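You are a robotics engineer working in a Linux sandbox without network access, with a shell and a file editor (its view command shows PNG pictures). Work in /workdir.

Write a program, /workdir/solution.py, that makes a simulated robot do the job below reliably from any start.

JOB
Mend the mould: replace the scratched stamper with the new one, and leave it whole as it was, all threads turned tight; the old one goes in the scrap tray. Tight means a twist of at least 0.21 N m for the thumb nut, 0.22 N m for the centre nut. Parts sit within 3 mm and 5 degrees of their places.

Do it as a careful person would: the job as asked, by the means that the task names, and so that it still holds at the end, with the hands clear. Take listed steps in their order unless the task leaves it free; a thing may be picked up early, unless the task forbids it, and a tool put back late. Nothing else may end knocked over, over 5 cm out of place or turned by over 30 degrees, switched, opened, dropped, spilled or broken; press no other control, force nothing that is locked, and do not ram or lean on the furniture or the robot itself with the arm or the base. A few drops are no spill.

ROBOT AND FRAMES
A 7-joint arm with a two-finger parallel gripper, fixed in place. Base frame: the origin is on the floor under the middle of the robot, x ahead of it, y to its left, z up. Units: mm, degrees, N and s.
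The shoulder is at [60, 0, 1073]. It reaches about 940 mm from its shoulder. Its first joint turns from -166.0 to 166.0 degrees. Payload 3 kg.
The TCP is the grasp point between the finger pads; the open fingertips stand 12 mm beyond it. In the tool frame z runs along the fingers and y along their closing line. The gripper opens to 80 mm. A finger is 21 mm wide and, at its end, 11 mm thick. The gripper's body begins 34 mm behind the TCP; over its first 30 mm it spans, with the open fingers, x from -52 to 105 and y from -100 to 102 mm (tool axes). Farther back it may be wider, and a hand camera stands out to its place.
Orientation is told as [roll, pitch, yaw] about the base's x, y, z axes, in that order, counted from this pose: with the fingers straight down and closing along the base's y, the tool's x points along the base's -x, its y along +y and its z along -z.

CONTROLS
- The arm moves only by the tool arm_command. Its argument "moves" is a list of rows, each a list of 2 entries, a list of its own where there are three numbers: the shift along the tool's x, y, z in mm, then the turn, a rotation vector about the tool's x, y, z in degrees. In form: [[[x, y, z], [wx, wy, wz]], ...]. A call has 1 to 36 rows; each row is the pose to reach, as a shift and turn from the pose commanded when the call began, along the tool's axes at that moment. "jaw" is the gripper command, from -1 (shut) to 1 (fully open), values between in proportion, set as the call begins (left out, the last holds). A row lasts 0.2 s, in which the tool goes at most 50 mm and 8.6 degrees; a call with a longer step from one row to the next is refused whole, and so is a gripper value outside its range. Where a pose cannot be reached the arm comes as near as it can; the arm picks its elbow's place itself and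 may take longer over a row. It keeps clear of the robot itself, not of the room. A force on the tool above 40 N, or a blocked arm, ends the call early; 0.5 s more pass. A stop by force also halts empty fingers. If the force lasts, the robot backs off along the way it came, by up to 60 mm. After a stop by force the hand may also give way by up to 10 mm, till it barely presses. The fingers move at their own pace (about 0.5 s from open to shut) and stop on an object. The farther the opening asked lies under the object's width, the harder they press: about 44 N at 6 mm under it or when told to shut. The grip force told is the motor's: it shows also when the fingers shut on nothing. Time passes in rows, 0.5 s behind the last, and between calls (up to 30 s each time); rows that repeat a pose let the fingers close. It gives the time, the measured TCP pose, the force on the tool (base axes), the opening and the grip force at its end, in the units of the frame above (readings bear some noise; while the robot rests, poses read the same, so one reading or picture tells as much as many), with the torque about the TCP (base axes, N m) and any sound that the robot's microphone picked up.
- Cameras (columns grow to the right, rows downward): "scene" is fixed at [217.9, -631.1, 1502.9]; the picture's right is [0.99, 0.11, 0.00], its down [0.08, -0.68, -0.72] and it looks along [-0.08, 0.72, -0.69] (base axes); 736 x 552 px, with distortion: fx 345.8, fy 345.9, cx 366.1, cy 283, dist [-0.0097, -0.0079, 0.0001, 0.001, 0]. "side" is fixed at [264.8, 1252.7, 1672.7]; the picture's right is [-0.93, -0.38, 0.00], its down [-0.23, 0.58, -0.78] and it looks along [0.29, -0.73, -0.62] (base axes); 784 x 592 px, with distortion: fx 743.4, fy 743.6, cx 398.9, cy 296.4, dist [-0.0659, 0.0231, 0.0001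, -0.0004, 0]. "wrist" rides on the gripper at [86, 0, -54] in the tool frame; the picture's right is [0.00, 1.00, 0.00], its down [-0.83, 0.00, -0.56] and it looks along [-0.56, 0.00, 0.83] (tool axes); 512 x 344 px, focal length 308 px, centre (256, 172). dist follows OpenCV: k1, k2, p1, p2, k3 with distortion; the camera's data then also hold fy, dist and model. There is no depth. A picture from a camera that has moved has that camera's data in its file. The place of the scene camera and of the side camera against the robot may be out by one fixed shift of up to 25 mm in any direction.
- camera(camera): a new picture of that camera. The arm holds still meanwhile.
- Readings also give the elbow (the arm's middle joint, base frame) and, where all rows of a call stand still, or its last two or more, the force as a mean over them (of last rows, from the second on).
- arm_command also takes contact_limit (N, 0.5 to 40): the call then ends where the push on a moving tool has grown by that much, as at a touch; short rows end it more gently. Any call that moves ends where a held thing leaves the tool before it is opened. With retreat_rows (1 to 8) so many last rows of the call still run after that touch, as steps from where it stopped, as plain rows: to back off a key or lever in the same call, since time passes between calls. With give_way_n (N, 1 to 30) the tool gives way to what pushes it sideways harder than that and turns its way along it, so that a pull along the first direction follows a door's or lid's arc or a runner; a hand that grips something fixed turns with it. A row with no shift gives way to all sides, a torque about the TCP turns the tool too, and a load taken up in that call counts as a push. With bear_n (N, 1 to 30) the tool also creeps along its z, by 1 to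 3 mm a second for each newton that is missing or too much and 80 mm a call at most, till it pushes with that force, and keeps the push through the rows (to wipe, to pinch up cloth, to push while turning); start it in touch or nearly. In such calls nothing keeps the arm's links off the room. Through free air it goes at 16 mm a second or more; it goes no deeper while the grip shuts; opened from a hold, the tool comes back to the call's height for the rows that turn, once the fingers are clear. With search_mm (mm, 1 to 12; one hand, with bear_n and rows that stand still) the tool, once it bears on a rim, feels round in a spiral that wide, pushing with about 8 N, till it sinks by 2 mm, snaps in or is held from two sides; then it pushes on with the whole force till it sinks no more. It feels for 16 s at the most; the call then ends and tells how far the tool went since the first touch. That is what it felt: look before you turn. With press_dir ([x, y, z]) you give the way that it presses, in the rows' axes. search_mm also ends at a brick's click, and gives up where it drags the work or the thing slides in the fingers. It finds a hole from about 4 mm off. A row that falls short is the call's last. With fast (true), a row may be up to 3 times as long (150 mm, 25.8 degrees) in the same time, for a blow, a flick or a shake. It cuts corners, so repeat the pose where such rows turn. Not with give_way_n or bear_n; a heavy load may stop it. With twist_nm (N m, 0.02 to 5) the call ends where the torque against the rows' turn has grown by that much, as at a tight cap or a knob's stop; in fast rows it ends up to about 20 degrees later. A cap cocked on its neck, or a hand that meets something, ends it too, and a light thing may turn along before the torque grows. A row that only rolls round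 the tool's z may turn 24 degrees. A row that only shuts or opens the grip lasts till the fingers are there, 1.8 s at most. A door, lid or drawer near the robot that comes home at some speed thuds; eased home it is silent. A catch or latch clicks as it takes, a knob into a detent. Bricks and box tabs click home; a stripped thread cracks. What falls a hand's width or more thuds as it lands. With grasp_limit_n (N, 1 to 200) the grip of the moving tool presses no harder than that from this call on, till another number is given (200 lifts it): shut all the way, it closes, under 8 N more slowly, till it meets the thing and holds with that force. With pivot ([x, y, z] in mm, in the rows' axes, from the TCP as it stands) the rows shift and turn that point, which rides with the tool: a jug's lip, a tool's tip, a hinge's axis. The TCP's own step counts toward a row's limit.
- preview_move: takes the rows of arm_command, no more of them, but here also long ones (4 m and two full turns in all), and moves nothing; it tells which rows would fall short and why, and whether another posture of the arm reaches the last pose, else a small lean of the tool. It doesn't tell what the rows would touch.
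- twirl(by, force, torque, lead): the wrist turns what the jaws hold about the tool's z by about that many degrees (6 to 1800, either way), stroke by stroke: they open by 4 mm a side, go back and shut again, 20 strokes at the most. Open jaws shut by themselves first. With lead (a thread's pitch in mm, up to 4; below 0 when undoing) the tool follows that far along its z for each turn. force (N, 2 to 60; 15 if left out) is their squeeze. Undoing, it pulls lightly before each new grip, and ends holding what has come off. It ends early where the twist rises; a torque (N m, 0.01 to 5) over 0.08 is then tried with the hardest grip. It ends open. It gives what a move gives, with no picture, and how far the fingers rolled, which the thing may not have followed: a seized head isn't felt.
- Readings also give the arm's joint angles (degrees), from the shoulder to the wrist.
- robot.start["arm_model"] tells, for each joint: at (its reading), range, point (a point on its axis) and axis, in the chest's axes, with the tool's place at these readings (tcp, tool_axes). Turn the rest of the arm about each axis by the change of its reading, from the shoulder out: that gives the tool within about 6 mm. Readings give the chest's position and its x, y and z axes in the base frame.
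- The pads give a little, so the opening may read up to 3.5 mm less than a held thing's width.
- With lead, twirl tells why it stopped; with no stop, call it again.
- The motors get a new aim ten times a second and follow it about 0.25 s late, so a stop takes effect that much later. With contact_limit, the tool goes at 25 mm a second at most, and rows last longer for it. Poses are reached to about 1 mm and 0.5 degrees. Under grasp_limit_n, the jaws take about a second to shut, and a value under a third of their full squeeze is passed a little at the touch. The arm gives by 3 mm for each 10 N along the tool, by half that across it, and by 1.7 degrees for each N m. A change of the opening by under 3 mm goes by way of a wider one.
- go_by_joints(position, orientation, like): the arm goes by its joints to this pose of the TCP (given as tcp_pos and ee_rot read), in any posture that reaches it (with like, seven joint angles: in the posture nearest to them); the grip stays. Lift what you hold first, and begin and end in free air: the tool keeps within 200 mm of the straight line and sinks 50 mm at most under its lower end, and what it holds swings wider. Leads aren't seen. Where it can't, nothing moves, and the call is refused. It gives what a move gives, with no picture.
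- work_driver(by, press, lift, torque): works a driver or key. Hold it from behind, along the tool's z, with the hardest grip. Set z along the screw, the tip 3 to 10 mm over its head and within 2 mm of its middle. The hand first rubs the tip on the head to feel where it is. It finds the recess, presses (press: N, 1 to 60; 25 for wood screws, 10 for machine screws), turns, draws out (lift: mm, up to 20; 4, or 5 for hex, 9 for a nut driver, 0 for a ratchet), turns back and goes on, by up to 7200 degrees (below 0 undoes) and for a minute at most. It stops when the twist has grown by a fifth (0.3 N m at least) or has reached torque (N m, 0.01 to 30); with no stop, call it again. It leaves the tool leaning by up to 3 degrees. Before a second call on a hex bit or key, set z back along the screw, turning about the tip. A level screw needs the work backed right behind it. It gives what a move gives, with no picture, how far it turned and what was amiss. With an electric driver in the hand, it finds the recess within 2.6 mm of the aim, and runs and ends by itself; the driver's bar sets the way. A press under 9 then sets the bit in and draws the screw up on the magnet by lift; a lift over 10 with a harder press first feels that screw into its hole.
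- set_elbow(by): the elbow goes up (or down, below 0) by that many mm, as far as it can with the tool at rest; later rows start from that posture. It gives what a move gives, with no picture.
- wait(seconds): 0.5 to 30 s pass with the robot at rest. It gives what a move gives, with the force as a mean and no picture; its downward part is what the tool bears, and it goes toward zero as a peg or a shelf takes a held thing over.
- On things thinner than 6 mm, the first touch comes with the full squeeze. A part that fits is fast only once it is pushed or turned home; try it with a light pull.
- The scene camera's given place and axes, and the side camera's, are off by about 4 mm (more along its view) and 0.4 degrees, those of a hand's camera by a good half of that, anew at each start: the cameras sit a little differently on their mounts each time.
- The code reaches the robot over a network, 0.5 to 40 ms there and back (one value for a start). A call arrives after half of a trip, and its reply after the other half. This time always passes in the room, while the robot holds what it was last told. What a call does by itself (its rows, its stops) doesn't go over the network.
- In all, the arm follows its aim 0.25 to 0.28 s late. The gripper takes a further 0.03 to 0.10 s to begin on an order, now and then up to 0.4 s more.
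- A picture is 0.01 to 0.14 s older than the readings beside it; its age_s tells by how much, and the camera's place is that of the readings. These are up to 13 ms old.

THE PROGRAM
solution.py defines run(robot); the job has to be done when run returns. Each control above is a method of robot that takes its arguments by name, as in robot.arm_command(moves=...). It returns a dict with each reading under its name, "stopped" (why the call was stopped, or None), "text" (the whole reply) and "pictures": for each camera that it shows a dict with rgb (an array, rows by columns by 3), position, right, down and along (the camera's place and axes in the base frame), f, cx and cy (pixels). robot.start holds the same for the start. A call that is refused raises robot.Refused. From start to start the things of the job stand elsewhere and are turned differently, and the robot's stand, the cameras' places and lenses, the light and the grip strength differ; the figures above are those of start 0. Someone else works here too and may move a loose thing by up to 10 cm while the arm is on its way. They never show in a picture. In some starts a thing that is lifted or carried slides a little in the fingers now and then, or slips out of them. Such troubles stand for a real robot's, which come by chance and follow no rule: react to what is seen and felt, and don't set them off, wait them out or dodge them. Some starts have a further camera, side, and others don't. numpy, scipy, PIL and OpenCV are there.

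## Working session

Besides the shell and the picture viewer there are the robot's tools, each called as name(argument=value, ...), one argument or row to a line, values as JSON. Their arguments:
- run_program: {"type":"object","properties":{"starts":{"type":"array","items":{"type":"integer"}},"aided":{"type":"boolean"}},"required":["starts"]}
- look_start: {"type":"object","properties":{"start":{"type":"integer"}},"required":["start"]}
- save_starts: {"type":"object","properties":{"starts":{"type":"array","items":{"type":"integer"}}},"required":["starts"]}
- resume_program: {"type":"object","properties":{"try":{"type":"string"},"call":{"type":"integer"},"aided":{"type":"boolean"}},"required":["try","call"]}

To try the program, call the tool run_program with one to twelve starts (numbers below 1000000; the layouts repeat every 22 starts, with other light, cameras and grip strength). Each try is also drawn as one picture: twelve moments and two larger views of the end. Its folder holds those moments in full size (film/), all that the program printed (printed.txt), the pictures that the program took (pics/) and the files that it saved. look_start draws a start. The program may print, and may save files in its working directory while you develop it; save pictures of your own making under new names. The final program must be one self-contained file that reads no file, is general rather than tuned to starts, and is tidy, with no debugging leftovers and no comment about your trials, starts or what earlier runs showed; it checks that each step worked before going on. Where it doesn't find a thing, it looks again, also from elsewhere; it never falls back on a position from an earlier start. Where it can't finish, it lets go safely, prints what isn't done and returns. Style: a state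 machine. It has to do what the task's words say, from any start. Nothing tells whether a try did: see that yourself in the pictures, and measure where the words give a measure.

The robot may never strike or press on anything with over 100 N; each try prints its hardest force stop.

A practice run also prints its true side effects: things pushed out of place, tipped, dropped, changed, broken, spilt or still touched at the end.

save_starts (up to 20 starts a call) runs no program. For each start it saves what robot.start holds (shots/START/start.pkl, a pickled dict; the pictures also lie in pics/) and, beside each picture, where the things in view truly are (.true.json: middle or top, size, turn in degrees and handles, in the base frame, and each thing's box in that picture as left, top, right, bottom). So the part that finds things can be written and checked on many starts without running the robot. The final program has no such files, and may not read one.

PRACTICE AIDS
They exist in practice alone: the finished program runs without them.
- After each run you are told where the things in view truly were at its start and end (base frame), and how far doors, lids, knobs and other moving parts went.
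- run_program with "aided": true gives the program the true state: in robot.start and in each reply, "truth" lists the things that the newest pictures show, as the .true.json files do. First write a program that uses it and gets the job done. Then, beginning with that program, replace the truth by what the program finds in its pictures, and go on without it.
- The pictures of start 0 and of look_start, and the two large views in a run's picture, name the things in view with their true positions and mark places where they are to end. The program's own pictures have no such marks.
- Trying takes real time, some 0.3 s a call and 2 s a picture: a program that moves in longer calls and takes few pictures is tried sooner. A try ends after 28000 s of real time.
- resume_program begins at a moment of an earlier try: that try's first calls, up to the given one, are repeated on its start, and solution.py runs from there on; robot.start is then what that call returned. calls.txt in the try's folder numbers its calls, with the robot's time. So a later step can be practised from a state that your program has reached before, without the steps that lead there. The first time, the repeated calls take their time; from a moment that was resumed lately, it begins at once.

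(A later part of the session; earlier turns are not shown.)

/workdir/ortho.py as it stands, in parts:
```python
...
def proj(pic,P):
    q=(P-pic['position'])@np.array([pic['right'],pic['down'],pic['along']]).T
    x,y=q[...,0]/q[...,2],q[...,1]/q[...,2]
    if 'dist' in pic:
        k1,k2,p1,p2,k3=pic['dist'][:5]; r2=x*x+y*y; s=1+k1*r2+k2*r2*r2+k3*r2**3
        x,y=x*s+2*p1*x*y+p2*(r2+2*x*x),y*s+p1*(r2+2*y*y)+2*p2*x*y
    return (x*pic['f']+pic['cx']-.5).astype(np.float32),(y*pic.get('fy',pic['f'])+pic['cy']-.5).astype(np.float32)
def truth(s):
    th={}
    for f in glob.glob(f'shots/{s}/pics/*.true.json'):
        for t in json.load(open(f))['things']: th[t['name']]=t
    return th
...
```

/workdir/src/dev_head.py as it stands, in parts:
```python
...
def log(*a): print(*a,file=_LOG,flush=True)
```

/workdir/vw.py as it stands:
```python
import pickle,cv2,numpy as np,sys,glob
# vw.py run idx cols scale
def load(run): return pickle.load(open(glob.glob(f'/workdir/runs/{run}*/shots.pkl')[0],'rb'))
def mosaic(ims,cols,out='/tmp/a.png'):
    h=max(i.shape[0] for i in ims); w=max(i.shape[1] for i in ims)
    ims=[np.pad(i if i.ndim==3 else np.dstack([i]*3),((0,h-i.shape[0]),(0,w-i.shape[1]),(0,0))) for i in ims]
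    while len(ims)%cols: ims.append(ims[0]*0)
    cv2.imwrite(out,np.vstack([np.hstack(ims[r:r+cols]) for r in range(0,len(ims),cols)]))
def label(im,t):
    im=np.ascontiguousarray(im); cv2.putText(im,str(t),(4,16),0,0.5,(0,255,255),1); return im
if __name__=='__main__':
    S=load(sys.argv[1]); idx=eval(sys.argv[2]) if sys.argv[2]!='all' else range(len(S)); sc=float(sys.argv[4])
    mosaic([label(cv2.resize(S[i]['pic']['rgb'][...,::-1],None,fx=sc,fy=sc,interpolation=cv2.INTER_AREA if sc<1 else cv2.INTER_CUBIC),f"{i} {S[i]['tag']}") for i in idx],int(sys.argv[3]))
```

View /tmp/a.png

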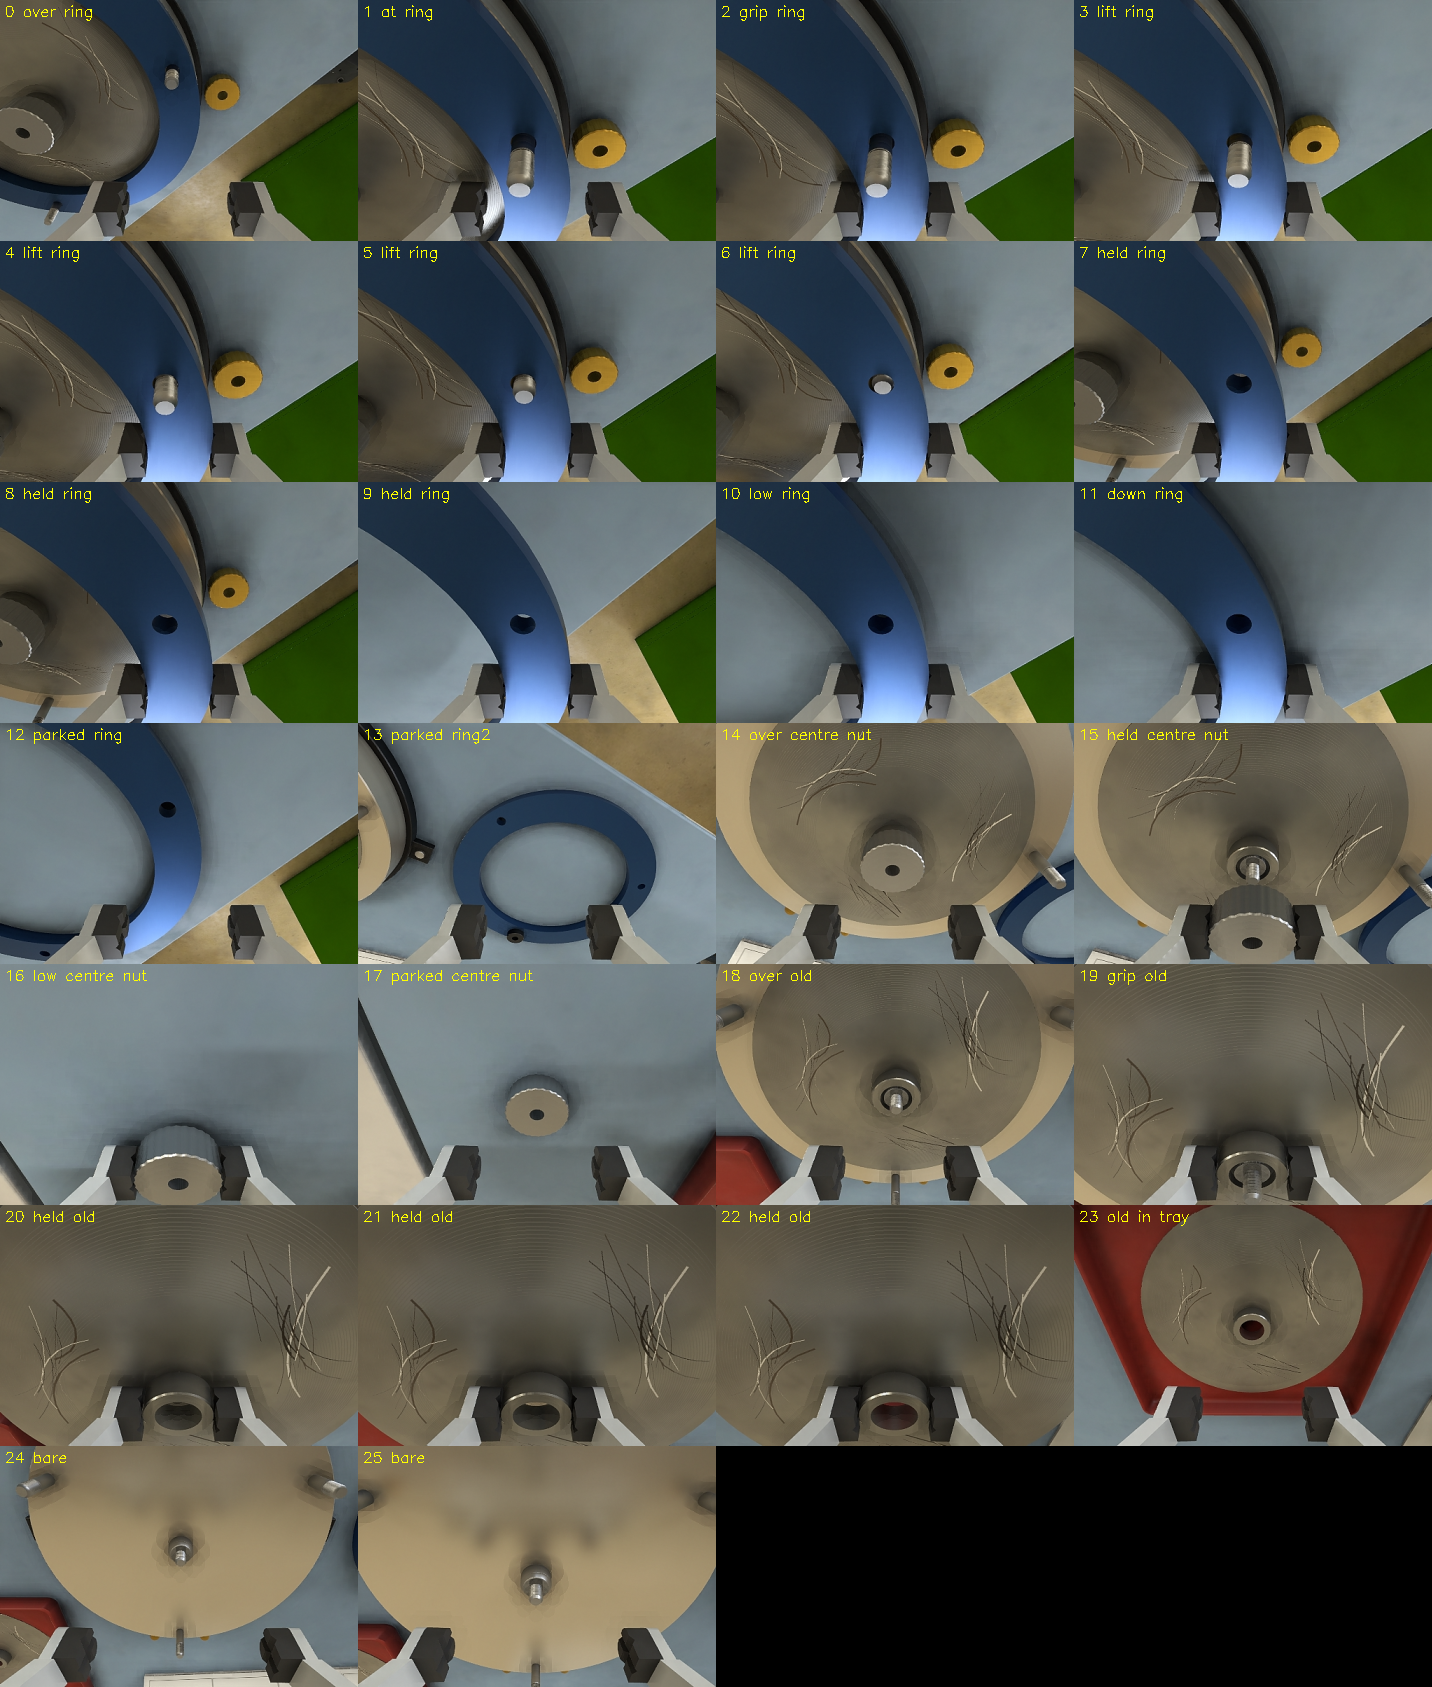

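```bash
cd /workdir && cat > /tmp/c.py <<'E'
import pickle,cv2,numpy as np,sys
sys.path.insert(0,'/workdir')
from ortho import truth,proj
from vw import load
np.set_printoptions(precision=2,suppress=True,linewidth=220)
def samp(pic,P):
    u,v=proj(pic,np.array(P,float)); ok=(u>2)&(u<509)&(v>2)&(v<250)
    if ok.sum()<1: return None
    return np.median(pic['rgb'][v[ok].round().astype(int),u[ok].round().astype(int)].astype(float),0)
def circ(c,r,z): a=np.linspace(0,6.28,40); return np.c_[c[0]+r*np.cos(a),c[1]+r*np.sin(a),a*0+z]
def f(c): return '      -        ' if c is None else '%3d %5.2f %5.2f'%(c[1],np.log(c[0]/c[2]),np.log(c[1]**2/c[0]/c[2])/2)
def row(pic,th):
    c=np.array(th['centre nut']['centre']); a=np.radians(th['centre nut']['yaw']+90); U=np.array([np.cos(a),np.sin(a),0]); V=np.array([-U[1],U[0],0]); c[2]=0
    L=lambda u,v,z:c+u*U+v*V+[0,0,z]
    fin=np.median(pic['rgb'][325:340,:].reshape(-1,3)[0:0].astype(float),0) if 0 else pic['rgb'][318:326,70:85].reshape(-1,3).mean(0)
    out=[samp(pic,[L(u,v,740) for u in(60,-150) for v in (-160,-450,-500,200,300)]),fin,samp(pic,circ(th['stamper']['centre'],60,741)) if 'stamper' in th else None,samp(pic,circ(c,102,791)),samp(pic,circ(c,60,781)),samp(pic,circ(c,12,809)),
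      samp(pic,np.vstack([circ(L(104*np.cos(b),104*np.sin(b),0),10,815) for b in (0,2.094,4.189)])),samp(pic,circ(L(202,-265,0),50,744)),samp(pic,[L(u,v,740) for u in(-230,-300) for v in (-160,-450,-500,0,200,300)])]
    return ' | '.join(map(f,out))
print('bench finger stamper ring old cnut brass tray floor')
for s in range(22):
    st=pickle.load(open(f'shots/{s}/start.pkl','rb')); print('%2d'%s,row(st['pictures']['wrist'],truth(s)))
for s in (9,7):
  for x in load(f'017_start{s}')[:11]: print('%2d'%s,row(x['pic'],truth(s)))
E
python3 /tmp/c.py
```

```text
bench finger stamper ring old cnut brass tray floor
 0 130 -0.16  0.03 | 179 -0.01  0.01 | 145  0.20  0.05 |  56 -0.71  0.05 | 100  0.31  0.07 | 120  0.24  0.05 | 105  1.69  0.51 |       -         |  97  0.59  0.14
 1 119 -0.17  0.05 |  41  0.13  0.03 | 125  0.19  0.06 |  47 -0.77  0.07 |  84  0.32  0.08 | 100  0.26  0.05 |  89  1.70  0.51 |       -         |  76  0.60  0.14
 2 115 -0.15  0.05 | 147 -0.03 -0.01 | 132  0.14  0.04 |  50 -0.81  0.06 |  87  0.28  0.05 | 106  0.19  0.03 |  94  1.48  0.42 |       -         |  82  0.54  0.13
 3 123 -0.04  0.05 | 172  0.05  0.02 | 141  0.30  0.07 |  55 -0.64  0.09 |  97  0.39  0.07 | 116  0.33  0.07 | 102  1.83  0.53 |       -         |  98  0.63  0.13
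 4 106 -0.15  0.04 | 166 -0.05  0.01 | 123  0.21  0.06 |  45 -0.73  0.11 |  80  0.31  0.07 |       -         |  88  1.73  0.52 |       -         |  76  0.66  0.15
 5 116 -0.06  0.04 | 156  0.08  0.03 | 109  0.16  0.04 |       -         |       -         |       -         |       -         |  36  1.41 -0.38 |       -        
 6 129 -0.10  0.01 | 133  0.07 -0.01 | 125  0.19  0.02 |  58 -0.71  0.02 |       -         |       -         |       -         |  41  1.34 -0.39 |       -        
 7 102 -0.10  0.03 | 176  0.04  0.01 | 105  0.20  0.04 |  42 -0.76  0.06 |  72  0.34  0.06 |  88  0.30  0.05 |  76  1.21  0.31 |  39  1.38 -0.36 |  84  0.53  0.10
 8 126 -0.24  0.05 | 202 -0.10  0.02 | 140  0.08  0.07 |       -         |       -         |       -         |       -         |       -         |  80  0.46  0.15
 9 126 -0.05  0.06 | 163  0.07  0.03 | 122  0.25  0.07 |  48 -0.69  0.07 |  89  0.37  0.09 | 106  0.31  0.07 |  92  1.83  0.56 |  41  1.43 -0.35 |       -        
10 108 -0.09  0.04 |  71  0.08  0.03 | 112  0.19  0.06 |  49 -0.79  0.07 |  87  0.33  0.07 |       -         |  57  1.13  0.30 |  33  1.43 -0.35 |       -        
11 107 -0.17  0.03 |  99 -0.01  0.00 | 108  0.14  0.05 |  43 -0.83  0.05 |  76  0.29  0.06 |  92  0.22  0.04 |  82  1.59  0.48 |  35  1.32 -0.39 |       -        
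12 135 -0.20  0.04 | 171 -0.03  0.01 | 143  0.12  0.05 |  58 -0.76  0.04 | 100  0.28  0.07 |       -         | 105  1.54  0.45 |       -         | 109  0.52  0.13
13  94 -0.11  0.03 |  48  0.11  0.02 | 105  0.17  0.05 |       -         |       -         |       -         |       -         |  30  1.36 -0.35 |  70  0.59  0.14
14  95 -0.08  0.04 | 118  0.06  0.02 |  96  0.20  0.06 |       -         |       -         |       -         |       -         |  29  1.51 -0.33 |       -        
15 121 -0.03  0.05 |  41  0.24  0.03 | 135  0.32  0.06 |  50 -0.60  0.10 |  91  0.43  0.07 | 107  0.34  0.05 |  95  1.76  0.49 |       -         |  87  0.72  0.15
16 136 -0.13  0.03 | 182  0.04  0.01 | 124  0.15  0.04 |       -         |       -         |       -         |       -         |  40  1.34 -0.37 |       -        
17 135 -0.09  0.04 | 178  0.07  0.02 | 129  0.20  0.05 |  55 -0.68  0.08 |  89  0.35  0.06 | 108  0.29  0.06 |  97  1.76  0.52 |  46  1.36 -0.38 |       -        
18 145 -0.08  0.02 | 206  0.04 -0.01 | 171  0.24  0.04 |       -         |       -         |       -         |       -         |       -         |  90  0.60  0.14
19 145 -0.07  0.02 | 196  0.05 -0.00 | 138  0.19  0.03 |  59 -0.66  0.04 | 105  0.36  0.04 |       -         | 102  1.71  0.48 |  45  1.39 -0.37 |       -        
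20 123 -0.09  0.01 | 126  0.09 -0.01 | 116  0.20  0.02 |  49 -0.69  0.05 |  90  0.36  0.04 |       -         |  86  1.75  0.49 |  40  1.37 -0.41 |       -        
21 109 -0.06  0.04 |  64  0.13  0.03 | 127  0.31  0.06 |  46 -0.64  0.07 |  86  0.43  0.07 |       -         |  95  1.96  0.61 |       -         |  83  0.66  0.13
 9 140 -0.09  0.05 | 169  0.10  0.04 |       -         |  53 -0.74  0.05 |  95  0.35  0.09 | 112  0.30  0.07 |  92  1.72  0.52 |  45  1.41 -0.33 | 116  0.58  0.14
 9 142 -0.08  0.06 | 190  0.10  0.04 |       -         |  57 -0.66  0.08 |  91  0.39  0.08 | 118  0.33  0.07 |  97  1.69  0.49 |       -         |       -        
 9 106 -0.06  0.04 | 144  0.11  0.04 | 143  0.26  0.07 |  57 -0.73  0.07 |  99  0.38  0.09 | 119  0.33  0.08 | 111  1.68  0.50 |       -         |       -        
 9 110 -0.06  0.05 | 143  0.11  0.05 |       -         |  56 -0.72  0.08 |  91  0.36  0.09 | 103  0.27  0.07 | 101  1.59  0.49 |       -         |       -        
 9 140 -0.06  0.06 | 160  0.18  0.05 |       -         |  72 -0.67  0.06 |  89  0.29  0.07 | 129  0.16  0.04 | 172  1.40  0.46 |       -         |       -        
 9 109 -0.06  0.05 | 133  0.23  0.07 |       -         |  83 -0.49  0.13 | 106  0.30  0.07 | 215  0.22  0.05 | 130  1.50  0.46 |       -         |  64   inf   inf
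 9       -         | 196  0.07  0.03 |       -         |  53 -0.69  0.07 |  86  0.35  0.08 | 106  0.19  0.05 | 102  1.72  0.51 |       -         |       -        
 9 142 -0.10  0.05 | 190  0.09  0.04 |       -         |  57 -0.67  0.10 |  98  0.38  0.09 |       -         |  93  1.74  0.53 |       -         | 140  0.40  0.08
 9 133 -0.10  0.06 | 143  0.12  0.05 |       -         |  46 -0.83  0.09 |  79  0.30  0.08 | 108  0.16  0.05 |  86  1.75  0.53 |  44  1.37 -0.33 |       -        
 9 138 -0.04  0.06 | 175  0.12  0.04 | 126  0.18  0.06 |  54 -0.69  0.10 |  94  0.39  0.06 | 103  0.32  0.08 |  87  1.77  0.54 |  47  1.41 -0.32 |       -        
 9 125 -0.06  0.05 | 159  0.11  0.04 | 111  0.22  0.07 |       -         |       -         |       -         |       -         |  39  1.45 -0.36 |       -        
 7 111 -0.13  0.03 | 130  0.09  0.02 |       -         |  43 -0.77  0.08 |  75  0.37  0.06 |  91  0.29  0.05 |  74  1.78  0.52 |  37  1.39 -0.38 |  98  0.51  0.08
 7 111 -0.12  0.03 | 139  0.08  0.03 |       -         |  47 -0.69  0.08 |  76  0.35  0.07 | 100  0.28  0.06 |  85  1.39  0.33 |       -         |       -        
 7  94 -0.11  0.05 | 119  0.10  0.03 | 122  0.23  0.05 |  47 -0.76  0.07 |  80  0.36  0.07 |  95  0.31  0.06 |  92  1.65  0.48 |       -         |       -        
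 7 105 -0.10  0.03 | 136  0.09  0.03 |       -         |  48 -0.76  0.06 |  77  0.32  0.07 |  85  0.25  0.04 |  91  1.56  0.47 |       -         |       -        
 7 108 -0.13  0.03 | 152  0.07  0.01 |       -         |  57 -0.55  0.13 |  71  0.28  0.06 | 101  0.14  0.02 |  94  1.62  0.47 |       -         |  53  3.22  2.36
 7  93 -0.07  0.03 | 101  0.21  0.05 | 242  0.02  0.01 |  61 -0.59  0.03 |  88  0.30  0.06 | 154  0.19  0.04 | 115  1.46  0.43 |       -         |       -        
 7       -         | 166  0.03  0.01 |       -         |  44 -0.76  0.07 |  71  0.32  0.07 |  81  0.22  0.04 |  85  1.50  0.40 |       -         |       -        
 7 104 -0.14  0.04 | 138  0.07  0.02 |       -         |  42 -0.78  0.05 |       -         |       -         |       -         |       -         |  98  0.43  0.06
 7 107 -0.14  0.04 | 135  0.09  0.02 |       -         |  38 -0.87  0.07 |  66  0.31  0.06 |  87  0.17  0.03 |  75  1.78  0.54 |  38  1.36 -0.37 |       -        
 7 125 -0.08  0.03 | 170  0.07  0.02 | 115  0.20  0.06 |  49 -0.74  0.09 |  84  0.35  0.06 |       -         |  78  1.40  0.36 |  39  1.41 -0.38 |       -        
 7 116 -0.08  0.03 | 142  0.07  0.02 | 116  0.21  0.05 |       -         |       -         |       -         |       -         |  35  1.43 -0.38 |       -        /tmp/c.py:11: RuntimeWarning: divide by zero encountered in scalar divide
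  def f(c): return '      -        ' if c is None else '%3d %5.2f %5.2f'%(c[1],np.log(c[0]/c[2]),np.log(c[1]**2/c[0]/c[2])/2)
```

```bash
cd /workdir && python3 - <<'E'
import sys; sys.path.insert(0,'/workdir')
from vw import *
for s in load('014_start0')[7:18:2]: print(s['tag'],s['p'].round(1),[(t['name'],t['centre'],t['yaw'],t['tilt']) for t in s['truth'] if t['name'] in('clamp ring','centre nut')])
print(load('014_start0')[3]['read'] if not isinstance(load('014_start0')[3]['read'],dict) else load('014_start0')[3]['read'].keys())
import numpy as np
from scipy.spatial.transform import Rotation
for s in range(22):
    st=pickle.load(open(f'shots/{s}/start.pkl','rb')); p=st['pictures']['wrist']
    R=Rotation.from_euler('xyz',st['ee_rot'],degrees=True).as_matrix()@np.diag([-1,1,-1])
    print(s,(R.T@(p['position']-np.array(st['tcp_pos']))).round(1),(R.T@p['along']).round(3),p['f'],p['rgb'].shape,st['pictures']['scene']['rgb'].shape,st['pictures']['scene']['f'],st['pictures']['scene'].get('model'))
E
cat xlib.py | head -120
```

```text
held ring [539.4 333.9 839.6] [('clamp ring', [617.0, 401.0, 827.0], -89.0, 2), ('centre nut', [618.0, 400.0, 801.0], -90.0, 0)]
held ring [509.5 614.1 840. ] [('clamp ring', [588.0, 682.0, 828.0], -89.0, 2), ('centre nut', [618.0, 400.0, 801.0], -90.0, 0)]
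down ring [509.5 614.1 751. ] [('clamp ring', [589.0, 682.0, 745.0], -89.0, 0), ('centre nut', [618.0, 400.0, 801.0], -90.0, 0)]
parked ring2 [509.4 614.3 879.8] [('clamp ring', [589.0, 681.0, 745.0], -89.0, 0), ('centre nut', [618.0, 400.0, 801.0], -90.0, 0)]
held centre nut [618.  400.  836.5] [('clamp ring', [589.0, 681.0, 745.0], -89.0, 0), ('centre nut', [619.0, 400.0, 832.0], -3.0, 0)]
parked centre nut [ 690. -110.  798.] [('clamp ring', [589.0, 681.0, 745.0], -89.0, 0), ('centre nut', [691.0, -110.0, 748.0], -39.0, 0)]
dict_keys(['stopped', 'text', 'time', 'tcp_pos', 'ee_rot', 'force', 'mean force', 'ft_torque', 'gripper_width', 'finger_force', 'joint angles', 'elbow', "joints allow a turn about the tool's z of", 'chest position', 'chest axes', 'stops so far'])
0 [ 84.7  -0.4 -56. ] [-0.561 -0.002  0.828] 307.9 (344, 512, 3) (552, 736, 3) 345.8 radial
1 [ 85.3   0.5 -54.1] [-0.562  0.001  0.827] 307.9 (344, 512, 3) (552, 736, 3) 333.5 radial
2 [ 86.8  -0.4 -53.4] [-0.563 -0.003  0.826] 307.9 (344, 512, 3) (552, 736, 3) 392.9 radial
3 [ 85.    1.9 -53.7] [-0.563  0.     0.826] 307.9 (344, 512, 3) (552, 736, 3) 330.6 radial
4 [ 85.9  -0.7 -54.5] [-0.564  0.002  0.826] 307.9 (344, 512, 3) (552, 736, 3) 365.0 radial
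5 [ 86.9  -2.3 -54.5] [-0.563  0.001  0.827] 307.9 (344, 512, 3) (552, 736, 3) 313.1 radial
6 [ 86.5  -0.9 -54.6] [-0.563 -0.     0.827] 307.9 (344, 512, 3) (552, 736, 3) 396.6 radial
7 [ 86.9   2.6 -53.4] [-0.563  0.001  0.827] 307.9 (344, 512, 3) (552, 736, 3) 334.3 radial
8 [ 84.9   0.4 -54. ] [-0.562  0.001  0.827] 307.9 (344, 512, 3) (552, 736, 3) 330.5 radial
9 [ 87.3  -1.8 -54.7] [-0.562 -0.     0.827] 307.9 (344, 512, 3) (552, 736, 3) 329.7 radial
10 [ 86.5   0.9 -53.5] [-0.564  0.001  0.826] 307.9 (344, 512, 3) (552, 736, 3) 312.7 radial
11 [ 84.4   0.8 -53.9] [-0.563  0.002  0.826] 307.9 (344, 512, 3) (552, 736, 3) 297.2 radial
12 [ 86.2   0.3 -55. ] [-0.562 -0.002  0.827] 307.9 (344, 512, 3) (552, 736, 3) 350.9 radial
13 [ 86.    0.1 -54.3] [-0.563  0.     0.826] 307.9 (344, 512, 3) (552, 736, 3) 309.9 radial
14 [ 86.   -0.8 -55. ] [-0.562 -0.001  0.827] 307.9 (344, 512, 3) (552, 736, 3) 365.6 radial
15 [ 85.2   0.3 -54.3] [-0.561  0.001  0.828] 307.9 (344, 512, 3) (552, 736, 3) 312.5 radial
16 [ 84.9   0.  -54.2] [-0.562  0.     0.827] 307.9 (344, 512, 3) (552, 736, 3) 376.1 radial
17 [ 85.5  -1.  -53.3] [-0.564  0.001  0.826] 307.9 (344, 512, 3) (552, 736, 3) 332.3 radial
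18 [ 84.2   0.  -53.4] [-0.562 -0.001  0.827] 307.9 (344, 512, 3) (552, 736, 3) 388.5 radial
19 [ 84.5   0.7 -53.5] [-0.562 -0.003  0.827] 307.9 (344, 512, 3) (552, 736, 3) 289.6 radial
20 [ 85.1   0.8 -53.5] [-0.563 -0.001  0.827] 307.9 (344, 512, 3) (552, 736, 3) 388.0 radial
21 [ 85.4   0.3 -53.2] [-0.562 -0.001  0.827] 307.9 (344, 512, 3) (552, 736, 3) 367.3 radial
import numpy as np, cv2, pickle
from scipy.spatial.transform import Rotation as Rot
np.set_printoptions(precision=2,suppress=True,linewidth=200)
R0=np.diag([-1.,1.,-1.])
def rmat(e): return Rot.from_euler('xyz',e,degrees=True).as_matrix()@R0
LOG=open('log.txt','w')
def log(*a): print(*a,file=LOG,flush=True)
SKIP=("stops so far",'time','tcp_pos','ee_rot','force:','ft_torque','gripper_width','finger_force','joint angles','elbow','chest','joints allow')
class X:
    def __init__(s,robot):
        s.robot=robot; s.r=robot.start; s.n=0
        if 'tcp_pos' not in s.r: s.r=robot.wait(seconds=0.5)
        s.p=np.array(s.r['tcp_pos']); s.R=rmat(s.r['ee_rot']); s.n=1
    def cmd(s,tag,rows,**kw):
        r=s.robot.arm_command(moves=rows,**kw)
        if r['stopped'] and "lies on the row's line" in r['text']:
            import re
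            k=min(int(re.search(r'in row (\d+)',r['text']).group(1)),len(rows))
            d=np.array(rows[-1][0]); w=np.array(rows[-1][1])
            t=(s.R.T@(r['tcp_pos']-s.p))@d/(d@d) if d@d>9 else Rot.from_matrix(s.R.T@rmat(r['ee_rot'])).as_rotvec(degrees=True)@w/(w@w+1e-9)
            if abs(w[2])>170 and t<0: t+=360/abs(w[2])
            rows=[[d*t,w*t]]
        elif r['stopped'] or 'out of reach' in r['text'] or 'bear_n' in kw or 'give_way_n' in kw: s.n=0
        s.p=s.p+s.R@np.array(rows[-1][0]); s.R=s.R@Rot.from_rotvec(rows[-1][1],degrees=True).as_matrix()
        if s.n==0 or (np.linalg.norm(r['force'])<2.5 and r['tcp_pos']!=s.r['tcp_pos']):
            s.n+=1; s.p=s.p+(r['tcp_pos']-s.p)/s.n
            s.R=s.R@Rot.from_rotvec(Rot.from_matrix(s.R.T@rmat(r['ee_rot'])).as_rotvec()/s.n).as_matrix()
        return s.note(tag,r)
    def note(s,tag,r):
        s.r=r
        (not getattr(s,'quiet',0) or r['stopped']) and log(tag,'t',r['time'],r['tcp_pos'],r['ee_rot'],'F',r['force'],'T',r['ft_torque'],'w',r['gripper_width'],r['finger_force'],'|',' / '.join(l for l in r['text'].split('\n') if not l.startswith(SKIP)).replace('mean force:','m').replace("the force on the tool changed by as much as was asked; the commanded pose now lies on the row's line, as far along as the tool got",'CONTACT'))
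        return r
    def go(s,p,e,step=40,hold=0,tag='go',**kw):
        R=rmat(e); p=np.array(p,float)
        d=s.R.T@(p-s.p); w=Rot.from_matrix(s.R.T@R).as_rotvec(degrees=True)
        n=int(min(36-hold,max(1,np.ceil(np.linalg.norm(d)/step),np.ceil(np.linalg.norm(w)/8))))
        rows=[[(d*k/n).tolist(),(w*k/n).tolist()] for k in range(1,n+1)]
        return s.cmd(f'{tag}{p}',rows+rows[-1:]*hold,**kw)
    def rel(s,d,w=(0,0,0),n=1,hold=0,**kw):
        rows=[[(np.array(d)*k/n).tolist(),(np.array(w)*k/n).tolist()] for k in range(1,n+1)]
        return s.cmd(f'rel{d}{w}{kw}',rows+rows[-1:]*hold,**kw)
    def jaw(s,mm,n=3,**kw): return s.rel((0,0,0),n=n,jaw=float(np.clip(mm/40-1,-1,1)),**kw)
    def call(s,name,**kw):
        r=getattr(s.robot,name)(**kw)
        if name!='wait': s.p=np.array(r['tcp_pos']); s.R=rmat(r['ee_rot']); s.n=1
        return s.note(f'{name}{kw}',r)
    def look(s,*names,cam='wrist'):
        r=s.robot.camera(camera=cam)
        for t in r.get('truth',[]):
            if t['name'] in names and np.hypot(*(np.array(t.get('centre',t.get('top'))[:2])-s.p[:2]))<(130 if 'ring' in t['name'] else 60): log('    ',t['name'],t.get('centre'),t['yaw'],t.get('tilt'),t.get('foot_top_z'))
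        return r
    def snap(s,tag,*names):
        r=s.look(*names); s.shots=getattr(s,'shots',[])
        s.shots.append(dict(tag=tag,p=s.p.copy(),R=s.R.copy(),pic=r['pictures']['wrist'],truth=r.get('truth'),read={k:v for k,v in s.r.items() if k not in('truth','pictures')}))
        pickle.dump(s.shots,open('shots.pkl','wb')); return r
    def yaw(s): return np.degrees(np.arctan2(-s.R[1,0],-s.R[0,0]))
    def spin(s,deg,dz=0,wait=0,**kw):
        n=int(np.ceil(abs(deg)/23))
        rows=[[[0,0,0],[0,0,0]]]*wait+[[[0,0,dz*k/n],[0,0,deg*k/n]] for k in range(1,n+1)]
        return s.cmd(f'spin{deg}{kw}',rows,**kw)
    def down(s,d,lim=4):
        q=s.quiet; s.quiet=0; r=s.rel((0,0,d),n=int(abs(d)),contact_limit=lim); s.quiet=q; return r
    def unscrew(s,P,z,dia,name):
        y0=np.degrees(np.arctan2(P[1],P[0]-60))-90
        s.go([*P,850],[0,0,y0+90],jaw=(dia+14)/40-1); s.snap('over '+name); s.spin(90); s.go([*P,z],[0,0,y0],step=15,hold=1)
        for i in range(14):
            s.rel((0,0,0),n=5,jaw=-1,grasp_limit_n=200 if i==0 else 20)
            s.spin(-270,-1.25*.75); z+=1.25*.75
            if i>=7:
                s.down(-7)
                if not s.r['stopped']: break
            s.spin(270,wait=3,jaw=(dia+12)/40-1); s.go([*P,z],[0,0,y0])
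        log('strokes',i+1); s.rel((0,0,-15),n=3,contact_limit=8); s.spin(180); s.snap('held '+name,name)
    def park(s,P,z,yaw,dia,name,h=850):
        s.go([*s.p[:2],h],[0,0,s.yaw()]); s.go([*P,h],[0,0,yaw]); s.go([*P,z+4],[0,0,yaw],step=25); s.snap('low '+name,name); s.down(10)
        s.jaw(dia+16,n=3); s.go([*P,z+45],[0,0,yaw]); s.snap('parked '+name,name); s.go([*P,h],[0,0,yaw])
```

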